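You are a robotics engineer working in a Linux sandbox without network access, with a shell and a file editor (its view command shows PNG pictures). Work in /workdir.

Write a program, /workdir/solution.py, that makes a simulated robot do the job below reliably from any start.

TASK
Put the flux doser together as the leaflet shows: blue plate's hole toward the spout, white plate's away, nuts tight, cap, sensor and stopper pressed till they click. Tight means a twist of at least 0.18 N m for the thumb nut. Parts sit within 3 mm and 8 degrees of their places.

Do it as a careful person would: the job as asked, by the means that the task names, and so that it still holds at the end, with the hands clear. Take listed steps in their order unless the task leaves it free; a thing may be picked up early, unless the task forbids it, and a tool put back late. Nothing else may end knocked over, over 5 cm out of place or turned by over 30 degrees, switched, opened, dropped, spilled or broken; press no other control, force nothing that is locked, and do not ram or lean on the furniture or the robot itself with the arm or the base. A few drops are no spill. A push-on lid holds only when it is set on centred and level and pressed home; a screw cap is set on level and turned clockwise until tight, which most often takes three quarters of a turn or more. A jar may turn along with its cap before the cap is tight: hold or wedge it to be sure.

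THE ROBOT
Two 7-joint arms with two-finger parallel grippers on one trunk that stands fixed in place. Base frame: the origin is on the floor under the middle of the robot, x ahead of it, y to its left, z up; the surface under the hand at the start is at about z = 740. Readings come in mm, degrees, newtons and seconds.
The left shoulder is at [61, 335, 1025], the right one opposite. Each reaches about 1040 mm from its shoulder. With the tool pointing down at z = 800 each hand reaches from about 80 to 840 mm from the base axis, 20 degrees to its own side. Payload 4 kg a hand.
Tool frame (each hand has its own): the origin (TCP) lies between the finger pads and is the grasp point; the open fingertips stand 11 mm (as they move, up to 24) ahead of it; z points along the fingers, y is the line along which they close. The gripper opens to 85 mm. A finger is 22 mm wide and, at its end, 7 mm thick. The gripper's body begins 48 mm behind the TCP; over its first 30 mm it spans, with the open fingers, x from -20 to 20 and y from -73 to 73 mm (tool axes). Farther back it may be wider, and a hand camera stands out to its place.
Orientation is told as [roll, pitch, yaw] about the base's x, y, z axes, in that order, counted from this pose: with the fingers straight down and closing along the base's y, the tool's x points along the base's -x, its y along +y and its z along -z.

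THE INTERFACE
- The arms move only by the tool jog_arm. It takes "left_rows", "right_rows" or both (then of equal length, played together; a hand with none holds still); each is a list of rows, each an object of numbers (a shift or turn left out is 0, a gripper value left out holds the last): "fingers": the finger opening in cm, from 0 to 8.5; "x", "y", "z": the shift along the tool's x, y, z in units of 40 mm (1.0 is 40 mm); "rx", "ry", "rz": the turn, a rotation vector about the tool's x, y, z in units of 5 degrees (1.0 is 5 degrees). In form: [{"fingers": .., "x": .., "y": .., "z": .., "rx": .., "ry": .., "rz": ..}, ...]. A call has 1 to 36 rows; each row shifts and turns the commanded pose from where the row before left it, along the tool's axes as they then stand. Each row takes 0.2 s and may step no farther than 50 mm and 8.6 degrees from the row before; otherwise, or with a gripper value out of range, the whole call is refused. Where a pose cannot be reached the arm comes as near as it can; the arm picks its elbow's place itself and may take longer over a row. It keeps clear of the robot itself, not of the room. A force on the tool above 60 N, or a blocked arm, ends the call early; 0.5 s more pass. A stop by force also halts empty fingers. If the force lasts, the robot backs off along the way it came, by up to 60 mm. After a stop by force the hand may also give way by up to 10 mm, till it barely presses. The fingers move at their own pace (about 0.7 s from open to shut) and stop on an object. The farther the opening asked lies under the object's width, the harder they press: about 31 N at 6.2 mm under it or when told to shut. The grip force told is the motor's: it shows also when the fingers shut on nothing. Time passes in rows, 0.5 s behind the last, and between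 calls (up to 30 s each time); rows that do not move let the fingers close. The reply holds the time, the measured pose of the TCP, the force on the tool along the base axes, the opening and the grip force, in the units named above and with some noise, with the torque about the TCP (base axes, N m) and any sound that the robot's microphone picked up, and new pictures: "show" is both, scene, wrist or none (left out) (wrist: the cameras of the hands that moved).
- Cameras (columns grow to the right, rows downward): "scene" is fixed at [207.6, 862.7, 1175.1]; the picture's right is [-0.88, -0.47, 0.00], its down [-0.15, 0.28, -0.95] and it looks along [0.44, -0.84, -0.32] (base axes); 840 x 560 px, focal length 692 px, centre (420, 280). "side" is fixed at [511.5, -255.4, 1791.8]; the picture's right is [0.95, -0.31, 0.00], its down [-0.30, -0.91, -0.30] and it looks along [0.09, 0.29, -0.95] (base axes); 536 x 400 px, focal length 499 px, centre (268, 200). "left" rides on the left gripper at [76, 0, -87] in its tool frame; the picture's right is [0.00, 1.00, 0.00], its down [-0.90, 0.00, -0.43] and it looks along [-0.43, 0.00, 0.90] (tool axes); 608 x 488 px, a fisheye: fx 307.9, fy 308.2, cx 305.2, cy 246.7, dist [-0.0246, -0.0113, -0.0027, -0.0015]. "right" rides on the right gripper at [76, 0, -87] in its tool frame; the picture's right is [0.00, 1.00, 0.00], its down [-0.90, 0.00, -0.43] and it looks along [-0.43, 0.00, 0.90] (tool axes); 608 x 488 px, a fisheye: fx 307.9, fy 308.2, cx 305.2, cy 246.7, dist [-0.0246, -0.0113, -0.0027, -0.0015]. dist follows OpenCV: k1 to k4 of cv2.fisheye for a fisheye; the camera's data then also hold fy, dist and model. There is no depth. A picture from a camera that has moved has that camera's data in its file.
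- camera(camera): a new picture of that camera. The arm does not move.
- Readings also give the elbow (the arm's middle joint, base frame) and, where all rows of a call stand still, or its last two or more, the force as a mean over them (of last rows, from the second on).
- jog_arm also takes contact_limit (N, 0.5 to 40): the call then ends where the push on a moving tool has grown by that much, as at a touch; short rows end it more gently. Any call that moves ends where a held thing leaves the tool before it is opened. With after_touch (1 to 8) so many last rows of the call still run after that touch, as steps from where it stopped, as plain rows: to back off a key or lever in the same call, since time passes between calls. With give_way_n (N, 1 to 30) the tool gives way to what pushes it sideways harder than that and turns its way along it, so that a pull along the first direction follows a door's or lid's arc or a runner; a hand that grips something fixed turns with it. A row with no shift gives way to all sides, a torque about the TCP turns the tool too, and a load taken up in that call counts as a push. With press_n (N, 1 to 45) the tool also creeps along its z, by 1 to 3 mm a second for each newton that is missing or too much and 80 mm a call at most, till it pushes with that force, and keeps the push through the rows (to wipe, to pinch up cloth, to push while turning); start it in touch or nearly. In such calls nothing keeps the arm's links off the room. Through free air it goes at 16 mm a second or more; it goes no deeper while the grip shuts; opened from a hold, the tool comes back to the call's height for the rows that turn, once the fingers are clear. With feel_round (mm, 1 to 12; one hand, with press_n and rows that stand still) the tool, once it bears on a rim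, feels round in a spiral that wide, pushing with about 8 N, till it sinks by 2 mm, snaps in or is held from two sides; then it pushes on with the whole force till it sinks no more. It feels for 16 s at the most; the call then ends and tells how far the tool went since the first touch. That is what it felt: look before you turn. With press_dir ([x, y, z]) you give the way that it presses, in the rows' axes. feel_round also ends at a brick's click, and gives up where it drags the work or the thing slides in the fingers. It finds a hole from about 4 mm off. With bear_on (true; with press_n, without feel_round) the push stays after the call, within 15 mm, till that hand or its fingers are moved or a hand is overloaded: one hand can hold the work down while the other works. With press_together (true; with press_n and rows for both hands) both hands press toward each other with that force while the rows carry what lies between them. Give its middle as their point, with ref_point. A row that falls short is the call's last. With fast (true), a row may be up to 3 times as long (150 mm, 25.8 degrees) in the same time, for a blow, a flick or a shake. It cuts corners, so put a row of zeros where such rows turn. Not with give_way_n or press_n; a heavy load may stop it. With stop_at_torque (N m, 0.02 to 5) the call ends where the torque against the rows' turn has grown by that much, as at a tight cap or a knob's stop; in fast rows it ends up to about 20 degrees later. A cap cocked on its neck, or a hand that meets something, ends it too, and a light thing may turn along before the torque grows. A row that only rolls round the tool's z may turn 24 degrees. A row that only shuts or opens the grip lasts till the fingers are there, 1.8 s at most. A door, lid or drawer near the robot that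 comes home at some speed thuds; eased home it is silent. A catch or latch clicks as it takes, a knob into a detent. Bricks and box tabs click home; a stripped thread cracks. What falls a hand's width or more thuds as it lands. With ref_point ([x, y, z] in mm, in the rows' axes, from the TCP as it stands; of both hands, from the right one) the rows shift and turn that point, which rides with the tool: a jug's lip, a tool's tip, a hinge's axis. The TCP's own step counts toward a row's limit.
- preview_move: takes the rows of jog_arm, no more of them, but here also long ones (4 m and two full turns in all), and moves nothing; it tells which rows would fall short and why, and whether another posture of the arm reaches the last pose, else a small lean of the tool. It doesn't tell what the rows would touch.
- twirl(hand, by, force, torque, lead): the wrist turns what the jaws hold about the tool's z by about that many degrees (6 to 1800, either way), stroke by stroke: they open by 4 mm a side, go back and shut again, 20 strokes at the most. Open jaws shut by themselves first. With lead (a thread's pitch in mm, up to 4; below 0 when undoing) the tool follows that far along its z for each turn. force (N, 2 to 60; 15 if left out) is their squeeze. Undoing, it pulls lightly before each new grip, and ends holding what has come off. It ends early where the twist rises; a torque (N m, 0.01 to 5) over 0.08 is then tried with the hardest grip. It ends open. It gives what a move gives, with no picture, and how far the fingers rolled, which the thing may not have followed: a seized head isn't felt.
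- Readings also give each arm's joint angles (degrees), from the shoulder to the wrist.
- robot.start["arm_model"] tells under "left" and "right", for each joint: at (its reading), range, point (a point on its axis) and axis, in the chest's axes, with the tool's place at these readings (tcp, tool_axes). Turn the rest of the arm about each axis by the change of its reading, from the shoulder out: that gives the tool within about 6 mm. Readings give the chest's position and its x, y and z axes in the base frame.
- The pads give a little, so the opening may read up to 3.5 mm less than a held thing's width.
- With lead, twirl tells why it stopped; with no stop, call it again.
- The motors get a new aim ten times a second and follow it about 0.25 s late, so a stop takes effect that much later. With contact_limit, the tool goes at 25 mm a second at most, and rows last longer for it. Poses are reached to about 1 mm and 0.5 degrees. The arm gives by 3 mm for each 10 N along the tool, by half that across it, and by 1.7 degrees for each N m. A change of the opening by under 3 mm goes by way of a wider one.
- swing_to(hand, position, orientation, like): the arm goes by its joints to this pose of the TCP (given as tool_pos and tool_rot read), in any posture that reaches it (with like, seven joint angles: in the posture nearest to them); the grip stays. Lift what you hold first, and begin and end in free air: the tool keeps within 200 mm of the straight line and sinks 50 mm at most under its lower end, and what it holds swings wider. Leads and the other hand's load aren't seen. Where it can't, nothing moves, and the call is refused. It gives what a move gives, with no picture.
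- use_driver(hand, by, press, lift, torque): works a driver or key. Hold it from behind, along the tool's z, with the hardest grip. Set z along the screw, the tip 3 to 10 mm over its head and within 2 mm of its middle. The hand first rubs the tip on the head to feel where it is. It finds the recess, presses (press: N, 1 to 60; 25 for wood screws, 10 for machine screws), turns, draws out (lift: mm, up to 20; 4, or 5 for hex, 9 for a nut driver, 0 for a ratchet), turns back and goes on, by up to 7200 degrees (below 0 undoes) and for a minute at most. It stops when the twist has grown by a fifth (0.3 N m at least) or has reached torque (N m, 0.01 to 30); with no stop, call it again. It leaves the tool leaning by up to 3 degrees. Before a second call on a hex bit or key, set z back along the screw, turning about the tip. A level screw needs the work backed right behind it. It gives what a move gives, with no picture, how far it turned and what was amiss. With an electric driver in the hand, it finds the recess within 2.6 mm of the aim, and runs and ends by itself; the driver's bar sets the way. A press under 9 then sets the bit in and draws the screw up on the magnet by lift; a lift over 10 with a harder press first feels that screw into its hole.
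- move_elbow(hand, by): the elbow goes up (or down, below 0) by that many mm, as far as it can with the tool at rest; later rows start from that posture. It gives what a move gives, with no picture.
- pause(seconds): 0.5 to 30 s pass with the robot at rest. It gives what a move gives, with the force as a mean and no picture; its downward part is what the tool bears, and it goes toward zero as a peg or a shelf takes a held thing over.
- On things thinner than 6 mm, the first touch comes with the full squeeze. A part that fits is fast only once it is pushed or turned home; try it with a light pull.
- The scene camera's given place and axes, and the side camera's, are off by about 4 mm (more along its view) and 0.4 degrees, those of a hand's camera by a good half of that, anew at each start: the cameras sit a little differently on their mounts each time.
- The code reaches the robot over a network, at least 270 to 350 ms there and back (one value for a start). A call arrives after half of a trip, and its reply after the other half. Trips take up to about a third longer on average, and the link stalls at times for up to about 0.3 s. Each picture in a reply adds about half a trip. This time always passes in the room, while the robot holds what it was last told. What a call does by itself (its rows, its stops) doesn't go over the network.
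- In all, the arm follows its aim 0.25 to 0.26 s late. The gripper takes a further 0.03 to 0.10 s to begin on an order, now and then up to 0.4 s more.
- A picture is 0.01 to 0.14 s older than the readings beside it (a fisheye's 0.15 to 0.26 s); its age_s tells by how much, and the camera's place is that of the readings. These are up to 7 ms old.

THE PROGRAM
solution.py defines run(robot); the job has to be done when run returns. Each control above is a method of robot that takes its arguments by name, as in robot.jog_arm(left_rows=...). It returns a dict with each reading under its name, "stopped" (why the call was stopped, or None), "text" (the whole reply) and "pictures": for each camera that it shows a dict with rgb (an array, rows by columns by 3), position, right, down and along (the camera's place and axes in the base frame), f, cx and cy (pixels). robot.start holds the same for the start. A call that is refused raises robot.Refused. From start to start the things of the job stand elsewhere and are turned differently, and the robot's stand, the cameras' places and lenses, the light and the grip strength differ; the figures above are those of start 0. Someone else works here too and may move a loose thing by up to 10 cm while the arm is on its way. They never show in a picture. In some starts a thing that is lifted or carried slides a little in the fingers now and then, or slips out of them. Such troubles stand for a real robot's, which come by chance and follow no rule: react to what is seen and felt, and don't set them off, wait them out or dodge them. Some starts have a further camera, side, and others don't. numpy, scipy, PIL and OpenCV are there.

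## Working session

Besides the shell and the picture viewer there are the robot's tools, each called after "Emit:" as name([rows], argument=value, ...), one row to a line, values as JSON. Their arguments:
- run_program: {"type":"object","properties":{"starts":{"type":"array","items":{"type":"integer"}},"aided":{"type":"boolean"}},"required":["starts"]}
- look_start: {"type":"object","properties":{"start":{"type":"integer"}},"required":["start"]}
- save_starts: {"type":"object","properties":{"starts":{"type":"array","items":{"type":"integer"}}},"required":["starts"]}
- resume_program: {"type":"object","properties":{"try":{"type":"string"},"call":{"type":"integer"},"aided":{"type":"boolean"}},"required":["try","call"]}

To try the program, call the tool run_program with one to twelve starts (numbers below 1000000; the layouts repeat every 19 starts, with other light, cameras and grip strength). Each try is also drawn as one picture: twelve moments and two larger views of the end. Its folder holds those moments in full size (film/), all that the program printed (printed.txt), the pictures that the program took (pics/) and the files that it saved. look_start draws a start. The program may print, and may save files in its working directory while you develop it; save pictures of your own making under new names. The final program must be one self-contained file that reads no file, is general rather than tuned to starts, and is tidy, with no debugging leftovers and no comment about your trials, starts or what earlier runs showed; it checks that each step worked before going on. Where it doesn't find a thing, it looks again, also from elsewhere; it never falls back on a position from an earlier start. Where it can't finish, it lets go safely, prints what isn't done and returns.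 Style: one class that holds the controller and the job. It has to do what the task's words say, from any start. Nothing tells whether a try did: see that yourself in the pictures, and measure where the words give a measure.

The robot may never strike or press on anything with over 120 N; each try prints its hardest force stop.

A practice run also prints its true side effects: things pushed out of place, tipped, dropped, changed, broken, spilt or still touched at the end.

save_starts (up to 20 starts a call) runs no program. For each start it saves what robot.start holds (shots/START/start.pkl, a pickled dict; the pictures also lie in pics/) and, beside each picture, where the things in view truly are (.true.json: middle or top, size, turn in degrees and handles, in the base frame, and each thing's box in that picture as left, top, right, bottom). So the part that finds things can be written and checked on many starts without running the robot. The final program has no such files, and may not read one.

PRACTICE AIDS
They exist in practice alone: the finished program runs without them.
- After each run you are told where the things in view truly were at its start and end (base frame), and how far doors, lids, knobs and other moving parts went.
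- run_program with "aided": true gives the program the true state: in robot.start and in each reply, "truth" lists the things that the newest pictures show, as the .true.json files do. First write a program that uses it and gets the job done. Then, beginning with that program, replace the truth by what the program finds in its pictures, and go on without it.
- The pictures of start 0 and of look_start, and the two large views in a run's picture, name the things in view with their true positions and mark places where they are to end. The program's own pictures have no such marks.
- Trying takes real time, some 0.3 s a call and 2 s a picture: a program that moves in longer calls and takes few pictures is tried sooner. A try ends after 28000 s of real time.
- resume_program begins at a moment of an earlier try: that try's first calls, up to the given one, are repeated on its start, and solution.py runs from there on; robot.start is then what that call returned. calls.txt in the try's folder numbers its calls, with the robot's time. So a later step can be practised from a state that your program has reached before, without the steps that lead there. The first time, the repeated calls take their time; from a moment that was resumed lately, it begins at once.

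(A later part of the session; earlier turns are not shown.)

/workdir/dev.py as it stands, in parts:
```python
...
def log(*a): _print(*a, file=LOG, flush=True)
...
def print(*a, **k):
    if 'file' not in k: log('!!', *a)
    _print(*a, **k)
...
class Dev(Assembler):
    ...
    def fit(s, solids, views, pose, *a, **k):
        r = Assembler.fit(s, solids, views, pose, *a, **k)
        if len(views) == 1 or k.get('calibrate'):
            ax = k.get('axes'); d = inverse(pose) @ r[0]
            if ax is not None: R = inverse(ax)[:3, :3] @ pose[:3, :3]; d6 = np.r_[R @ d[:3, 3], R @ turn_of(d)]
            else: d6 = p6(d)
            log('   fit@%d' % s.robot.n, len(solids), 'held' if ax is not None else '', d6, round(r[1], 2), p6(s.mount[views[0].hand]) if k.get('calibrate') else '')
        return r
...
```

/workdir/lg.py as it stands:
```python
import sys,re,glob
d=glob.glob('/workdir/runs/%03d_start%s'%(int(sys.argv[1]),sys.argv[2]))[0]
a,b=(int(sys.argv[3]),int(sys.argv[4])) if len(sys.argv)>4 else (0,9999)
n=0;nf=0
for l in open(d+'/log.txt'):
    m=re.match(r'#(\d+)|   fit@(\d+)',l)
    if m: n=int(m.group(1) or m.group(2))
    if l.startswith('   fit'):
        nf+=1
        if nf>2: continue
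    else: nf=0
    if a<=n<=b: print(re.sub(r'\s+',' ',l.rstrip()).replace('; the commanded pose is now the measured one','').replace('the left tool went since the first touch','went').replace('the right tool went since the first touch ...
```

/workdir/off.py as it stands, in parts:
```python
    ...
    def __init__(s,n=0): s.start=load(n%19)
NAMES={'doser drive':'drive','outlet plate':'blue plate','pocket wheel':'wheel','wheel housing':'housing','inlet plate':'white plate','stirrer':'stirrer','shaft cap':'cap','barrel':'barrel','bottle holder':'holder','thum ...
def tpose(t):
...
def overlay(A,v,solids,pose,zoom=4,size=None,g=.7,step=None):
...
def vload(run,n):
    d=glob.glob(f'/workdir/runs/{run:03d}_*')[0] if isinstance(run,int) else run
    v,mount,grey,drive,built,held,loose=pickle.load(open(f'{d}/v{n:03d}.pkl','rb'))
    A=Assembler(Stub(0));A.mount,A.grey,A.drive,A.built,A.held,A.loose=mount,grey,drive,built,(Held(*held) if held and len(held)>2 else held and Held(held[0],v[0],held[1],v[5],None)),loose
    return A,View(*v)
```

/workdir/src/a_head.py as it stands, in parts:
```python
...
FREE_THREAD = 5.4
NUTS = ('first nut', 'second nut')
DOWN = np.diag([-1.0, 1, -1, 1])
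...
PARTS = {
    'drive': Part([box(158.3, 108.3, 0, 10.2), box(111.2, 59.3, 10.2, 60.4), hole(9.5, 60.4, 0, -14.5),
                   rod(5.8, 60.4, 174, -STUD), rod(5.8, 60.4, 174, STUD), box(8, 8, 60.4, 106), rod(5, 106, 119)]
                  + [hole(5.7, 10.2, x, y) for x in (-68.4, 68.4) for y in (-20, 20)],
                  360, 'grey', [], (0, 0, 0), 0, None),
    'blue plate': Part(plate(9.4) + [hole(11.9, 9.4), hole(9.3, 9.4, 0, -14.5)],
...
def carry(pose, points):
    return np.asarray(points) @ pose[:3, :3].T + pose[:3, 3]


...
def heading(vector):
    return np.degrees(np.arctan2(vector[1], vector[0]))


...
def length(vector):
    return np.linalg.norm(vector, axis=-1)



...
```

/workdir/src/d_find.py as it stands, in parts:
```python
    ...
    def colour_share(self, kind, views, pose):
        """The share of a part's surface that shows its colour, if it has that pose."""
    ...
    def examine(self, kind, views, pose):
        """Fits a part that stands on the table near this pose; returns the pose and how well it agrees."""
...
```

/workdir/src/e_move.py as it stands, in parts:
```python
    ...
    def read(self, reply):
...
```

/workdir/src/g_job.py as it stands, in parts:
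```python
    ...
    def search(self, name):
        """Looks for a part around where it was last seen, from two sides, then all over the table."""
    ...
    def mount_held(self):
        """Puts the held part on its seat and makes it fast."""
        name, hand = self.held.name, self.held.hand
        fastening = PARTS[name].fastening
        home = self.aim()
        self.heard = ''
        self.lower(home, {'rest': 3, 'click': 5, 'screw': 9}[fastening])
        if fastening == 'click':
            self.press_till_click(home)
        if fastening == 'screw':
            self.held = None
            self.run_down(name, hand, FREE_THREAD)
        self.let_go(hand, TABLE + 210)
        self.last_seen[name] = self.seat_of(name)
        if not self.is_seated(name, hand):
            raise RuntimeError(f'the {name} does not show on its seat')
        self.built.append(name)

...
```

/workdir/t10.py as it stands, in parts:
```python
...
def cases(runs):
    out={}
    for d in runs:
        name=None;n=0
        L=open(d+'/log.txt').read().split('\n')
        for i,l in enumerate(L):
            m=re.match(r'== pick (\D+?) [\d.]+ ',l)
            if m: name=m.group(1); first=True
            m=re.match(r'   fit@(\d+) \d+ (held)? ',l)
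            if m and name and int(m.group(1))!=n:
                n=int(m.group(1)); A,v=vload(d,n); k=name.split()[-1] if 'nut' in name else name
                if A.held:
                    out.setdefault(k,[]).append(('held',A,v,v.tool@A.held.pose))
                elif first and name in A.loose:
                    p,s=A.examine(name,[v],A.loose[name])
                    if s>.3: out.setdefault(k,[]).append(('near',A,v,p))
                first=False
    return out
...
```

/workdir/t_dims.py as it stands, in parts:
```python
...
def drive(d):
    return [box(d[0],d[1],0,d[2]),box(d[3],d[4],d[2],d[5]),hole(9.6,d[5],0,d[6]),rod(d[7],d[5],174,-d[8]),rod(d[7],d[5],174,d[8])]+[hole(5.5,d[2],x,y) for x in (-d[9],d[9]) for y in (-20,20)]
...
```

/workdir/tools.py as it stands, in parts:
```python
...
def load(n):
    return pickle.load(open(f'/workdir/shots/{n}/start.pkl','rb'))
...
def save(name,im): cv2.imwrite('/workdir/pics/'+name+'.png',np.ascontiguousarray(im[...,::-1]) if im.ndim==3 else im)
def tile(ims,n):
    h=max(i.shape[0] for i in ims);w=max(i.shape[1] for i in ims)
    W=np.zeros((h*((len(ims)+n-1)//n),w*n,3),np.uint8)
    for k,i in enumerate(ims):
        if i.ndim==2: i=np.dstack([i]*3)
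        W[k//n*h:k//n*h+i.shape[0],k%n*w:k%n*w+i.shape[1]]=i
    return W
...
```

```bash
cd /workdir; export OMP_NUM_THREADS=1 OPENBLAS_NUM_THREADS=1; cat > t11.py <<'E'
from off import *
import re,sys
KEY={'blue plate': 'outlet', 'white plate': 'inlet', 'wheel': 'pocket', 'first nut': 'nut', 'second nut': 'nut'}
ims=[]
for d in sorted(glob.glob('/workdir/runs/%03d_*'%int(sys.argv[1]))):
    L=open(d+'/log.txt').read().split('\n'); stop=False
    for i,l in enumerate(L):
        if 'does not show' in l: break
        m=re.match(r'== pick (\D+?) [\d.]+ ',l)
        if m: name=m.group(1); pk=l; n=None
        m=re.match(r'   fit@(\d+) ',l)
        if m and 'name' in dir() and n is None: n=int(m.group(1))
        if re.search('not where|missed|in the way|differently',l):
            A,v=vload(d,n); T=pickle.load(open(f'{d}/t{n:03d}.pkl','rb')); p0=A.loose[name]
            c=[t for t in T if KEY.get(name,name) in t['name']]
            off=min((np.array(t['centre'][:2])-carry(p0,(0,15.5*(name=='holder'),0))[:2] for t in c),key=length) if c else None
            p,s=A.examine(name,[v],p0)
            print(d[-2:],n,l[12:50],'true off',off,'score %.2f colour %.2f'%(s,A.colour_share(name,[v],p)),'fit',(p[:2,3]-p0[:2,3]),pk.split('[')[1][:40].replace('  ',' '))
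            if off is not None and length(off)<8: ims.append(overlay(A,v,PARTS[name].solids,p,None,300,.6))
if ims: save('a',tile(ims[:20],5))
E
python3 t11.py 13
```

```text
43 68 something is in the way at the housing true off [ 3.11 -1.1 ] score 0.74 colour 0.86 fit [ 2.01 -0.37]  15.  0. 22.  0.  0. 180.] at 
43 113 the barrel is not where it was. true off [ 3.13 -0.99] score 0.31 colour 1.00 fit [-0.12 -0.51]  0.  0.  46.33 0.  0.  0. ] at 
43 173 the second nut is not where it was. true off [ 3.29 -1.05] score 0.61 colour 0.93 fit [ 3.95 -1.85]  0.  0. 28.7 0.  0.  0. ] at 
44 80 the white plate is not where it was. true off [-0.76 59.5 ] score 0.18 colour 0.52 fit [0.01 0.29]  0.  0. 22.  0.  0. 180.] at 
44 103 the cap is not where it was. true off [1.23 2.93] score 0.31 colour 0.69 fit [-0.33  1.47]  6.67 0.  29.29 0.  16.  0. ] at 
44 127 the barrel is not where it was. true off [1.06 2.55] score 0.34 colour 1.00 fit [ 0.85 -0.55]  0.  0.  46.33 0.  0.  0. ] at 
45 105 the barrel is not where it was. true off [ 5.26 -1.8 ] score 0.32 colour 0.92 fit [ 1.27 -0.24]  0.  0.  46.33 0.  0.  0. ] at 
45 119 the holder is not where it was. true off [ 5.85 -2.19] score 0.34 colour 0.87 fit [-0.12 -1.57]  31.  0. 22.  0.  0. 180.] at 
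45 133 the first nut is not where it was. true off [ 6.28 -2.21] score 0.22 colour 0.76 fit [ 1.31 -1.24]  0.  0. 28.7 0.  0.  0. ] at 
45 168 the second nut is not where it was. true off [ 5.9  -1.93] score 0.25 colour 0.70 fit [0.71 0.8 ]  0.  0. 28.7 0.  0.  0. ] at 
46 57 the wheel is not where it was. true off [2.61 2.51] score 0.17 colour 0.68 fit [0.56 0.54]  0.  0. 24.3 0.  0. 45. ] at 
46 92 the stirrer is not where it was. true off [2.62 2.96] score 0.28 colour 0.57 fit [ 0.01 -0.91]  0.  0.  31.25 0.  0.  45. ] at 
46 106 the cap is not where it was. true off [2.86 2.73] score 0.30 colour 0.70 fit [-0.    0.79]  6.67 0.  29.29 0.  16.  0. ] at 
48 66 the fingers missed the housing. true off [-2.32 -0.27] score 0.47 colour 0.99 fit [-0.36 -1.  ] -15.  0. 22.  0.  0.  0.] at 
50 119 the fingers missed the cap. true off [-0.54  1.68] score 0.91 colour 0.65 fit [-1.18  1.5 ]  0.  0. 27.2 0.  0.  0. ] at 
51 226 something is in the way at the sensor. true off [-1.86 -1.81] score 0.48 colour 0.36 fit [-1.82 -1.56]  6.64 0.  50.2  0.  16.  0. ] at 
51 233 the sensor is not where it was. true off [ 0.  -0.1] score 0.29 colour 0.24 fit [ 0.78 -0.05]  9.8  0.  50.49 0.  24.  0. ] at 
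51 240 the sensor is not where it was. true off [0.42 0.02] score 0.32 colour 0.27 fit [0.75 0.33]  9.8  0.  50.49 0.  24.  0. ] at 
51 247 the sensor is not where it was. true off [0.35 0.3 ] score 0.30 colour 0.27 fit [0.54 0.69]  9.8  0.  50.49 0.  24.  0. ] at 
51 254 the sensor is not where it was. true off [0.04 0.09] score 0.22 colour 0.21 fit [0.41 0.45]  9.8  0.  50.49 0.  24.  0. ] at 
51 261 the sensor is not where it was. true off [0.67 0.23] score 0.14 colour 0.17 fit [0.92 0.55]  9.8  0.  50.49 0.  24.  0. ] at 
51 268 the sensor is not where it was. true off [0.1  0.08] score 0.19 colour 0.20 fit [0.23 0.2 ]  9.8  0.  50.49 0.  24.  0. ] at 
51 275 the sensor is not where it was. true off [0.14 0.07] score 0.32 colour 0.27 fit [0.65 0.22]  9.8  0.  50.49 0.  24.  0. ] at 
52 58 the fingers missed the wheel. true off [-3.18  1.42] score 0.88 colour 0.62 fit [-2.59  1.32]  0.  0. 24.3 0.  0. 45. ] at 
52 93 the fingers missed the white plate. true off [-2.47  0.4 ] score 0.80 colour 0.76 fit [-1.3   1.24]  -0.  -8.67 34.95  0.  24.  -90. 
52 100 the fingers missed the white plate. true off [-0.3  -1.04] score 0.83 colour 0.67 fit [ 0.66 -0.06]  -0.  -8.67 34.95  0.  24.  -90. 
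52 107 the fingers missed the white plate. true off [-0.71 -0.92] score 0.80 colour 0.68 fit [ 0.4  -0.14]  -0.  -8.67 34.95  0.  24.  -90. 
52 114 the fingers missed the white plate. true off [-0.07 -0.54] score 0.72 colour 0.71 fit [ 0.87 -0.32]  -0.  -8.67 34.95  0.  24.  -90. 
52 121 the fingers missed the white plate. true off [ 0.13 -1.04] score 0.86 colour 0.58 fit [ 0.53 -0.17]  -0.  -8.67 34.95  0.  24.  -90. 
52 290 the sensor is not where it was. true off [-3.41 -0.23] score 0.29 colour 0.36 fit [-0.6  -0.47]  3.35 0.  49.4  0.  8.  0. ] at 
```

View /workdir/pics/a.png

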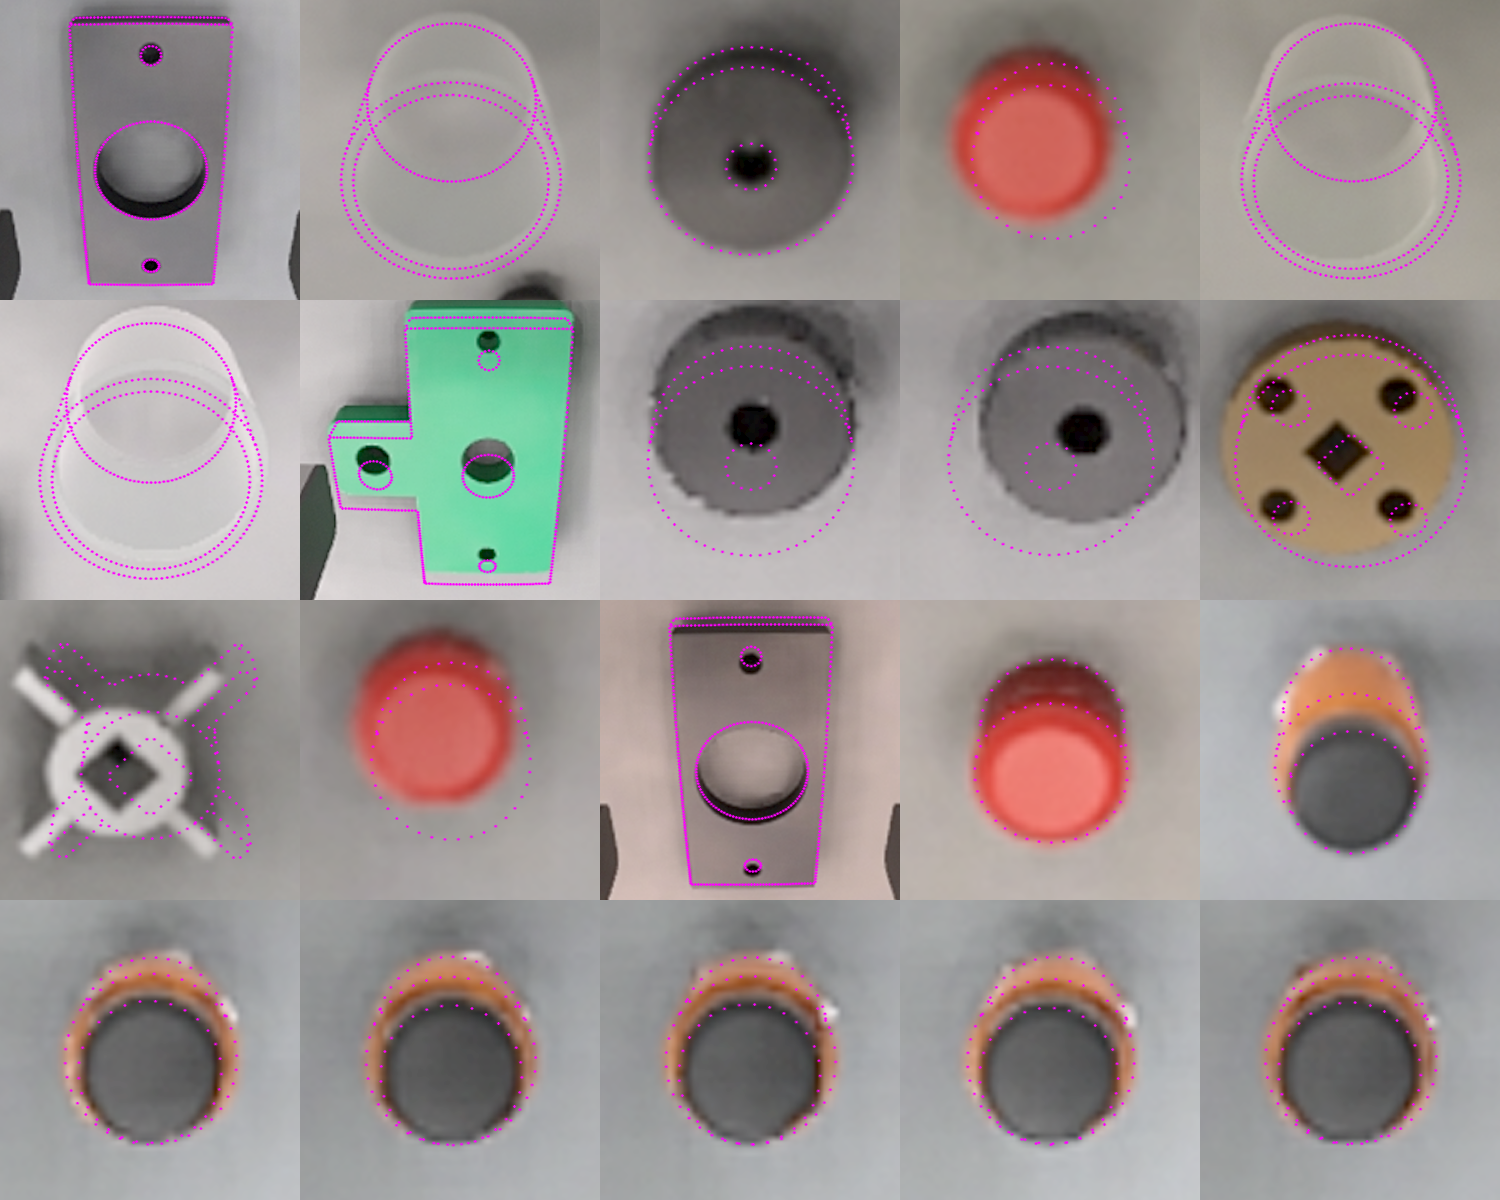

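```bash
cd /workdir; python3 lg.py 13 52 92 97; python3 lg.py 13 52 120 136; echo; python3 lg.py 13 51 225 229; echo;  python3 lg.py 13 43 67 76; echo; n=$(grep -B8 "slipped" runs/013_start50/log.txt | grep -m1 -o "^#[0-9]*" | tr -d '#'); python3 lg.py 13 50 $((n)) $((n+10)); echo; n=$(grep -B8 "slipped" runs/013_start41/log.txt | grep -m1 -o "^#[0-9]*" | tr -d '#'); python3 lg.py 13 41 $((n)) $((n+6))
```

```text
#92 260 jog l rows=17 869.6 405.5 840.0 / 0.2 24.0 -174.9 w64.3
 fit@93 7 [-1.35 -1.18 0. 0. 0. -0.01] 0.8
 fit@93 7 [ 0.01 0. 0. 0. 0. -0. ] 0.77
#94 264 jog l rows=8 imit=5 866.7 406.6 774.7 / 0.2 24.1 -174.9 w64.3
#95 266 jog l rows=1 867.7 406.5 777.7 / 0.1 24.4 -174.5 F -1.3 1.0 2.9 T -0.01 0.01 -0.02 w41.6
!! Trouble: the fingers missed the white plate.
#96 269 jog l rows=7 867.8 406.7 832.5 / -0.1 24.2 -174.5 w47.6
#97 274 jog l rows=18 742.0 396.2 965.1 / 0.0 -0.2 94.8 w84.9
#120 338 jog l rows=18 878.0 409.6 839.1 / 0.2 24.2 -173.5 w64.3
 fit@121 7 [ 0.23 0.5 0. 0. 0. -0.01] 0.86
 fit@121 7 [0.01 0.01 0. 0. 0. 0.01] 0.83
#122 342 jog l rows=7 imit=5 877.6 408.7 775.7 / -0.4 24.1 -173.8 w64.3
#123 344 jog l rows=1 879.4 406.8 782.2 / 0.1 24.3 -173.8 w0.0 stopped in row 1 (left hand): the held thing left the tool
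!! Trouble: the fingers missed the white plate.
#124 347 jog l rows=7 879.4 405.7 834.9 / 0.1 24.4 -173.8 w5.2
#125 352 jog l rows=19 743.0 397.1 963.9 / 0.2 0.0 95.0 w85.6
 fit@126 7 [ 0.75 -0.32 0. 0. 0. -1.34] 0.85
 fit@126 7 [ 0.02 -0. 0. 0. 0. -0. ] 0.87
== pick white plate 35.8 left [ -0. -8.67 34.95 0. 24. -90. ] at [890.1 424.8 740. ] to [545. 300. 740.]
#127 358 jog l rows=18 880.7 425.3 841.8 / 0.2 24.2 -174.3 w64.5
 fit@128 7 [ 0.08 0.43 0. 0. 0. -0.14] 0.82
 fit@128 7 [0.02 0. 0. 0. 0. 0. ] 0.8
#129 362 jog l rows=8 imit=5 882.5 423.4 773.8 / 0.2 24.2 -174.4 w64.5
#130 364 jog l rows=1 882.5 423.4 774.3 / 0.1 24.2 -174.4 w45.2
#131 368 jog l rows=16 535.8 298.1 804.9 / -0.3 23.8 -179.8 w45.2
 fit@132 7 [-0.34 0.38 0.31 -0. -0.17 0.38] 0.82
 before TRUE white plate off [-0.7 -0.3 0.5] tilt 1 | after late off [-1.1 -0.6 0.1] tilt 1 own tilt 0.4
#133 372 jog l rows=11 imit=3 537.5 299.9 774.5 / 0.1 24.6 179.4 w45.2 TOUCH 11
#134 374 jog l rows=6 538.3 299.6 839.8 / 0.2 24.6 179.4 w55.0
== pick white plate 2.1 left [ 0. 0. 22. 0. 0. 180.] at [545. 300. 740.] to [665.28 87.06 824. ]
#135 379 jog l rows=18 544.8 300.7 826.4 / 0.1 0.1 90.1 w71.8
 fit@136 7 [-0.27 0.53 0. 0. 0. -0.29] 0.66
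 fit@136 7 [-0. 0. 0. 0. 0. -0.] 0.63

#225 786 jog r rows=11 778.0 -48.8 851.2 / -0.2 16.1 -149.8 w36.1
 fit@226 3 [2.35 0.45 0. 0. 0. 0. ] 0.61
#227 790 jog r rows=7 imit=5 777.4 -49.4 793.9 / -0.2 16.1 -150.3 w36.1
!! Trouble: something is in the way at the sensor.
#228 792 jog r rows=6 777.0 -51.3 833.9 / -0.2 16.1 -150.3 w41.9
#229 797 jog r rows=19 696.4 -80.6 965.4 / -0.1 -0.1 -68.1 w85.3

#67 196 jog l rows=13 656.8 256.4 827.3 / 0.2 -0.2 131.5 w71.6
 fit@68 4 [1.6 1.25 0. 0. 0. 0.02] 0.74
#69 201 jog l rows=8 imit=5 658.5 256.8 768.1 / -0.1 0.0 131.5 w72.0 TOUCH 8
!! Trouble: something is in the way at the housing.
#70 203 jog l rows=8 658.0 258.2 835.3 / -0.2 0.0 131.5 w78.2
#71 207 jog l rows=12 645.3 266.8 964.4 / -0.2 0.1 83.5 w85.0
 fit@72 4 [-1.35 0.1 0. 0. 0. -1.82] 0.8
== pick housing 12.5 left [ 15. 0. 22. 0. 0. 180.] at [582.79 255.09 740. ] to [551.66 26.29 812. ]
#73 211 jog l rows=12 592.8 244.6 826.6 / 0.1 0.1 134.1 w72.2
 fit@74 4 [-0.66 0.69 0. 0. 0. -0.13] 0.72
#75 215 jog l rows=7 imit=5 593.6 245.8 762.5 / -0.1 -0.4 134.0 w72.2
#76 217 jog l rows=1 593.8 245.5 762.9 / -0.1 -0.4 134.0 w53.8

#89 239 jog l rows=6 725.1 182.7 830.9 / 0.1 7.8 89.5 w63.6
== pick white plate 1.4 left [ 0. 0. 22. 0. 0. 0.] at [725. 165. 740.] to [541.5 68.7 824. ]
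#90 246 jog l rows=30 725.7 165.9 826.1 / 0.0 0.1 -89.8 w72.7
 fit@91 7 [ 0.01 1.22 0. 0. 0. -0.26] 0.81
 fit@91 7 [-0.01 -0. 0. 0. 0. 0.01] 0.78
#92 251 jog l rows=7 imit=5 727.0 164.8 762.4 / 0.0 0.1 -90.3 w72.7
#93 252 jog l rows=1 727.1 165.0 762.8 / 0.1 0.1 -90.3 w54.1
#94 255 jog l rows=18 653.7 127.7 950.0 / 0.2 0.1 -123.3 w0.0 stopped in row 10 (left hand): the held thing left the tool
!! Trouble: the white plate slipped out of the fingers.
#95 262 jog l rows=28 654.8 129.3 964.9 / 0.2 -0.2 70.8 w85.4
 fit@96 7 [ 0.15 -0.21 0. 0. 0. -1.39] 0.68
 fit@96 7 [-0. 0. 0. 0. 0. -0.01] 0.7
== pick white plate 1.3 left [ 0. 0. 22. 0. 0. 0.] at [721.92 165.85 740. ] to [541.5 68.7 824. ]
#97 271 jog l rows=32 721.5 164.5 826.5 / 0.0 -0.3 -92.1 w71.9
 fit@98 7 [ 0.2 0.47 0. 0. 0. -0.02] 0.79
 fit@98 7 [ 0. 0. 0. 0. 0. -0.] 0.76
#99 275 jog l rows=7 imit=5 722.5 165.8 762.3 / -0.3 0.1 -92.1 w71.9

#225 751 jog l rows=18 379.0 398.8 1080.8 / 0.1 0.1 44.9 w26.3
#226 753 swi l 379.9 399.5 1079.4 / 0.0 0.1 45.0 w26.3
#227 759 jog r rows=22 528.8 -335.7 853.4 / 0.0 7.9 -179.9 w36.6
 fit@228 3 [ 1.53 -1.17 0. 0. 0. 0. ] 0.55
#229 762 jog r rows=7 imit=5 526.8 -336.1 790.0 / 0.0 7.9 -179.9 w36.6
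#230 764 jog r rows=1 527.1 -335.7 790.7 / 0.0 7.9 179.6 w17.8
#231 767 jog r rows=17 578.7 -109.9 981.8 / 0.0 8.0 -157.2 F -1.1 3.3 0.8 T -0.26 -0.11 -0.02 w0.0 stopped in row 12 (right hand): the held thing left the tool
!! Trouble: the sensor slipped out of the fingers.
```

```bash
cd /workdir; python3 - <<'E'
import glob,re,numpy as np
for d in sorted(glob.glob('runs/013_*')):
    for l in open(d+'/log.txt'):
        if l.startswith('   before'):
            m=re.match(r'   before TRUE (.*) off \[(.*?)\] tilt (\d+) \| after.* off \[(.*?)\] tilt \d+ own tilt (.*)',l)
            if not m: print(d[-2:],l.strip()[:100]); continue
            b=np.array(m.group(2).split(),float);a=np.array(m.group(4).split(),float)
            if np.abs(b).max()>1.8 or np.abs(a).max()>1.8 or int(m.group(3))>1 or float(m.group(5))>1.5: print(d[-2:],m.group(1),b,a,'tilt',m.group(3),m.group(5))
E
grep -h "holder tilt" runs/013_*/log.txt | cut -c1-190; grep -h "twi " runs/013_start{41,46,50,51,52}/log.txt | sed 's/.*by=/by=/' | awk '{print $1,$6,$(NF-12),$0}' | sed 's/by=.*by=.*rolled/rolled/' | cut -c1-120
```

```text
41 blue plate [-0.2  0.  -5. ] [ 0.2 -0.1  0. ] tilt 5 4.6
42 wheel [ 0.5  0.8 -0.5] [-0.6  0.4 -0.6] tilt 2 0.2
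42 housing [ 0.2  0.3 -1. ] [ 0.3  0.5 -0.4] tilt 6 5.1
43 holder [-3.7 -1.7 -0.2] [0.  0.  0.9] tilt 0 0.3
48 first nut [-0.1 -0.3 -0.1] [ 0.3  0.3 -0.2] tilt 2 0.1
49 stirrer [-2.1  1.5  0.2] [-0.4  0.   0.4] tilt 1 0.6
50 stirrer [ 1.1  1.1 -2.2] [0.9 0.8 0.5] tilt 3 4.0
51 holder [-0.8  0.5 -2.6] [-0.1  0.3 -0.1] tilt 3 3.1
   holder tilt -0.03651673812518428 TRUE holder off [-0.6 -0.6  0.1] tilt 0 TRUE first nut off [ 0.1 -0.1 -0.4] tilt 0 TRUE second nut off [ 0.   0.1 -0.4] tilt 0
   holder tilt -2.4837043934233907 TRUE holder off [-3.2  2.2  0. ] tilt 0 TRUE first nut off [-3.6  4.7 -0.4] tilt 0 TRUE second nut off [-1.7  0.7 -0.4] tilt 0
   holder tilt -2.6539766607626274 TRUE holder off [-3.2  2.2  0. ] tilt 0 TRUE first nut off [-3.6  4.7 -0.4] tilt 0 TRUE second nut off [-1.7 -0.3 -0.4] tilt 0
   holder tilt -2.369051958170205 TRUE holder off [-3.2  2.2  0. ] tilt 0 TRUE first nut off [-3.6  4.7 -0.4] tilt 0 TRUE second nut off [-1.7 -0.3 -0.4] tilt 0
   holder tilt 0.05820115065675865 TRUE holder off [-0.4  1.7  0. ] tilt 0 TRUE first nut off [-0.6  0.9  0.6] tilt 0 TRUE second nut off [-0.8  0.9 -0.4] tilt 0
   holder tilt -0.10047002023395399 TRUE holder off [ 0.7 -0.2  0. ] tilt 0 TRUE first nut off [ 0.4  0.7 -0.4] tilt 0 TRUE second nut off [ 0.6 -0.1 -0.4] tilt 0
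   holder tilt -0.5201730230758348 TRUE holder off [-0.4  0.3  0.1] tilt 0 TRUE first nut off [-0.6  0.2 -0.4] tilt 0 TRUE second nut off [-0.3 -0.7 -0.4] tilt 0
   holder tilt -0.5433002230833149 TRUE holder off [-0.6 -0.4  0.1] tilt 0 TRUE first nut off [-1.  -0.6 -0.4] tilt 0 TRUE second nut off [ 0.4 -0.6 -0.4] tilt 0
rolled: 320.0 | strokes: 4 | stopped: the twist at the wrist rose to the torque asked for
rolled: 234.0 | strokes: 4 | stopped: it turns too hard, or the strokes slip, at about 0.24 N m
rolled: 1.0 | strokes: 2 | stopped: the twist at the wrist rose to the torque asked for
rolled: 900.0 | strokes: 6
rolled: 399.0 | strokes: 5 | stopped: the twist at the wrist rose to the torque asked for
rolled: 232.0 | strokes: 4 | stopped: it turns too hard, or the strokes slip, at about 0.24 N m
rolled: 12.0 | strokes: 2 | stopped: the twist at the wrist rose to the torque asked for
rolled: 322.0 | strokes: 4 | stopped: the twist at the wrist rose to the torque asked for
rolled: 206.0 | strokes: 4 | stopped: it turns too hard, or the strokes slip, at about 0.23 N m
rolled: 2.0 | strokes: 2 | stopped: the twist at the wrist rose to the torque asked for
rolled: 301.0 | strokes: 4 | stopped: the twist at the wrist rose to the torque asked for
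rolled: 205.0 | strokes: 4 | stopped: the twist at the wrist rose to the torque asked for
rolled: 0.0 | strokes: 2 | stopped: the twist at the wrist rose to the torque asked for
rolled: 578.0 | strokes: 6 | stopped: the twist at the wrist rose to the torque asked for
rolled: 330.0 | strokes: 6 | stopped: the twist at the wrist rose to the torque asked for
rolled: 1.0 | strokes: 2 | stopped: the twist at the wrist rose to the torque asked for
```

```bash
cd /workdir; python3 lg.py 13 42 58 100 | grep -v "^ fit" | cut -c1-190; python3 - <<'E'
import glob,re,collections
c=collections.defaultdict(lambda:[0,0,0])
for d in sorted(glob.glob('runs/013_*')):
    for l in open(d+'/log.txt'):
        m=re.match(r'== pick (\D+?) [\d.]+ ',l)
        if m: name=m.group(1)
        if l.startswith('   home'): c[name][0]+=1
        if 'ound=3' in l: c[name][1]+=1
print(dict(c))
E
```

```text
#58 156 jog l rows=21 378.8 401.9 1079.4 / 0.2 0.1 45.1 w64.2
#59 163 jog r rows=29 712.2 -75.6 827.5 / 0.3 0.0 136.2 w57.8
#61 167 jog r rows=7 imit=5 706.8 -73.9 766.5 / -0.1 0.1 136.8 w57.8
#62 169 jog r rows=1 707.5 -73.9 766.9 / -0.1 0.2 136.8 F -0.2 -0.3 3.1 T 0.0 0.03 -0.02 w39.9
#63 173 jog r rows=18 437.3 35.0 904.2 / -0.3 0.3 -145.6 w39.9
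 before TRUE wheel off [ 0. -0.3 0.5] tilt 0 | after heel off [-0.2 -0.2 0.4] tilt 0 own tilt 0.2
 home [ 436.61 34.76 838.77 -0.1 0.2 -145.15] held [ 1.68 1.44 26.77 -0.1 0.2 45.31]
#65 177 jog r rows=15 imit=7 435.7 34.1 857.5 / -0.3 -0.1 -144.5 F -1.4 -1.4 2.2 T -0.04 -0.02 0.17 w39.3 TOUCH 12
#66 185 jog r rows=3 ss_n=10 ound=3 435.2 33.7 855.3 / -0.5 1.7 -144.4 w39.3 went: [-0.4, -0.4, -2.1] | stopped in row 3 (right hand): it sank and bears again, or is held from two sides
#67 186 jog r rows=5 imit=7 435.2 33.8 855.2 / -0.5 1.6 -144.7 w39.3 TOUCH 3
#68 194 jog r rows=3 ss_n=10 ound=3 434.9 33.8 853.5 / -0.2 2.3 -145.2 w39.3 went: [-0.4, -0.1, -1.8] | stopped in row 3 (right hand): it sank and bears again, or is held from two sides
!! Trouble: the wheel does not go in.
#69 196 jog r rows=9 435.2 34.1 955.4 / -0.3 2.5 -145.1 w39.3
#70 198 jog r rows=4 434.7 33.0 905.1 / -0.3 0.1 -145.2 w39.3
 before TRUE wheel off [ 0.5 0.8 -0.5] tilt 2 | after heel off [-0.6 0.4 -0.6] tilt 2 own tilt 0.2
 home [ 434.94 34.27 838.74 -0.1 0.2 -144.67] held [ 2.64 2.07 26.74 -0.1 0.2 45.81]
#72 201 jog r rows=16 imit=7 435.9 35.0 886.3 / 0.2 0.1 -144.7 w39.3 TOUCH 7
#73 211 jog r rows=3 ss_n=10 ound=3 434.0 28.6 838.4 / -0.2 0.8 -144.1 w39.3 went: [-1.4, -6.2, -47.7] | stopped in row 3 (right hand): it sank and bears again, or is held from two sides
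#74 214 jog r rows=7 433.2 27.0 950.6 / -0.2 0.8 -144.2 w49.2
 seated True TRUE wheel off [-0.9 -5.8 -0.2] tilt 0
CHECKPOINT wheel real 420 75
== pick housing 12.0 left [-15. 0. 22. 0. 0. 0.] at [645.09 215.09 740. ] to [437.91 35.82 812. ]
#76 219 jog r rows=18 383.7 -400.9 1080.6 / 0.1 -0.1 -45.0 w49.2
#77 224 jog l rows=23 660.5 214.9 827.1 / 0.2 0.0 177.9 w72.8
#79 228 jog l rows=8 imit=5 658.1 218.1 762.1 / -0.2 -0.1 177.9 w72.8
#80 230 jog l rows=1 658.0 217.9 762.5 / -0.2 -0.1 177.9 w53.9
#81 234 jog l rows=13 450.8 30.5 954.4 / -0.5 -0.1 169.4 w53.9
 before TRUE housing off [ 0.5 -0.2 -0.2] tilt 0 | after sing off [ 0.7 0.1 -0.1] tilt 0 own tilt 0.3
 home [451.42 33.52 834.54 -0.2 -0.1 169.29] held [-13.7 -0.19 22.54 -0.2 -0.1 -0.23]
#83 236 jog l rows=26 imit=7 452.8 33.5 939.7 / 0.2 -0.1 169.4 w53.9 TOUCH 6
#84 249 jog l rows=3 ss_n=10 ound=3 449.5 35.9 934.5 / 1.1 2.0 172.8 F 1.1 -1.2 -2.5 T 0.03 0.04 0.04 w53.9 went: [-3.1, 2.3, -4.9] | stopped in row 3 (left hand): it sank and bears again, o
#85 251 jog l rows=21 imit=7 449.5 35.8 934.4 / 1.1 2.0 172.7 w53.9 TOUCH 2
#86 257 jog l rows=3 ss_n=10 ound=3 448.8 34.8 934.6 / 1.3 2.6 171.5 w53.9 went: [-1.0, -1.0, -0.1] | stopped in row 3 (left hand): it sank and bears again, or is held from two sides
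!! Trouble: the housing does not go in.
#87 259 jog l rows=4 449.2 34.4 953.8 / 1.4 2.6 171.4 w53.9
#88 260 jog l rows=3 452.4 33.4 956.2 / -0.1 -0.3 169.1 w53.9
 before TRUE housing off [ 0.2 0.3 -1. ] tilt 6 | after sing off [ 0.3 0.5 -0.4] tilt 6 own tilt 5.1
 home [453. 33.48 833.71 -0.19 -5.38 169.42] held [-15.26 -0.44 21.71 -0.19 -5.38 -0.11]
#90 264 jog l rows=27 imit=7 451.5 32.4 938.4 / -0.4 -5.1 169.6 F -1.6 -1.5 -1.5 T -0.03 -0.02 0.08 w53.9 TOUCH 7
#91 275 jog l rows=3 ss_n=10 ound=3 450.8 32.1 934.4 / 0.3 -4.5 169.4 w53.9 went: [-0.7, -0.7, -3.6] | stopped in row 3 (left hand): it sank and bears again, or is held from two sides
#92 277 jog l rows=21 imit=7 450.7 32.1 934.2 / 0.4 -4.2 169.5 w53.9 TOUCH 3
#93 298 jog l rows=3 ss_n=10 ound=3 449.4 28.4 854.0 / 0.3 -7.0 165.4 F 3.6 1.6 -0.7 T 0.01 -0.06 0.05 w53.9 went: [-1.0, -3.6, -80.1]
#94 300 jog l rows=5 imit=7 449.3 28.4 845.6 / 0.0 -6.5 166.0 w53.9 TOUCH 4
#95 310 jog l rows=3 ss_n=10 ound=3 449.8 28.4 833.6 / -0.3 -7.9 166.2 w53.9 went: [1.0, 0.3, -3.2] | stopped in row 3 (left hand): it sank and bears again, or is held from two sides
#96 312 jog l rows=7 449.5 27.9 949.9 / -0.2 -7.8 166.2 w64.4
 seated True TRUE housing off [-2.9 -3.8 -0.2] tilt 0
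CHECKPOINT housing real 675 97
== pick white plate 1.5 left [ 0. 0. 22. 0. 0. 180.] at [679.89 63.07 740. ] to [437.91 35.82 824. ]
#98 318 jog l rows=21 680.5 64.3 826.5 / 0.2 0.2 -79.1 w72.4
#100 322 jog l rows=7 imit=5 677.3 66.7 761.9 / -0.3 0.0 -79.1 w72.4
{'blue plate': [12, 9, 0], 'wheel': [13, 4, 0], 'housing': [13, 12, 0], 'white plate': [12, 9, 0], 'stirrer': [12, 3, 0], 'cap': [12, 2, 0], 'barrel': [12, 4, 0], 'holder': [12, 10, 0], 'first nut': [12, 3, 0], 'second nut': [10, 4, 0], 'stopper': [5, 0, 0], 'sensor': [3, 0, 0]}
```

```bash
cd /workdir; export OMP_NUM_THREADS=1 OPENBLAS_NUM_THREADS=1; python3 lg.py 13 42 59 72 | grep "^ fit"; cat > t9.py <<'E'
from off import *
ims=[]
d='/workdir/runs/013_start42'
for n in (60,64,71,75):
    A,v=vload(d,n); T=pickle.load(open(f'{d}/t{n:03d}.pkl','rb'))
    print(n,[(t['name'],t['centre'],t['yaw'],t['tilt']) for t in T if t['name'] in('pocket wheel','doser drive')], A.held and heading((v.tool@A.held.pose)[:3,0]), heading(A.drive[:3,0]),A.drive[:3,3])
    if A.held: ims.append(overlay(A,v,PARTS['wheel'].solids,v.tool@A.held.pose,2.2,700,.6))
save('a',tile(ims,2))
E
python3 t9.py; grep -E "^#(5[7-9]|6[0-5]) " runs/013_start42/calls.txt
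```

```text
 fit@60 6 [1.48 0.29 0. 0. 0. 0.24] 0.84
 fit@64 6 [-0.25 0.07 0.13 -0. -0. -0.02] 0.71
 fit@64 16 [0.6 0.17 0. 0. 0. 0.03] 0.63
 fit@71 6 [-0.98 -0.6 0.03 -0. -0. -0.51] 0.57
 fit@71 6 [-1.1 -0.71 0.22 -0.22 0.27 -1.78] 0.58
 fit@71 16 [ 0.7 0.05 -0. 0. 0. -0.06] 0.28
60 [('doser drive', [438.0, 36.0, 829.0], -11.0, 0), ('pocket wheel', [709.0, -74.0, 746.0], -179.0, 0)] None -10.479514579557444 [437.91  35.82 740.  ]
64 [('doser drive', [438.0, 36.0, 829.0], -11.0, 0), ('pocket wheel', [439.0, 36.0, 884.0], -101.0, 0)] 169.11867242283392 -10.479514579557444 [437.91  35.82 740.  ]
71 [('doser drive', [436.0, 31.0, 829.0], -15.0, 0), ('pocket wheel', [437.0, 35.0, 884.0], -111.0, 2)] 169.49472479560194 -10.479514579557444 [437.91  35.82 740.  ]
75 [('doser drive', [436.0, 31.0, 829.0], -15.0, 0), ('pocket wheel', [437.0, 30.0, 818.0], -110.0, 0)] None -10.479514579557444 [437.91  35.82 740.  ]
```

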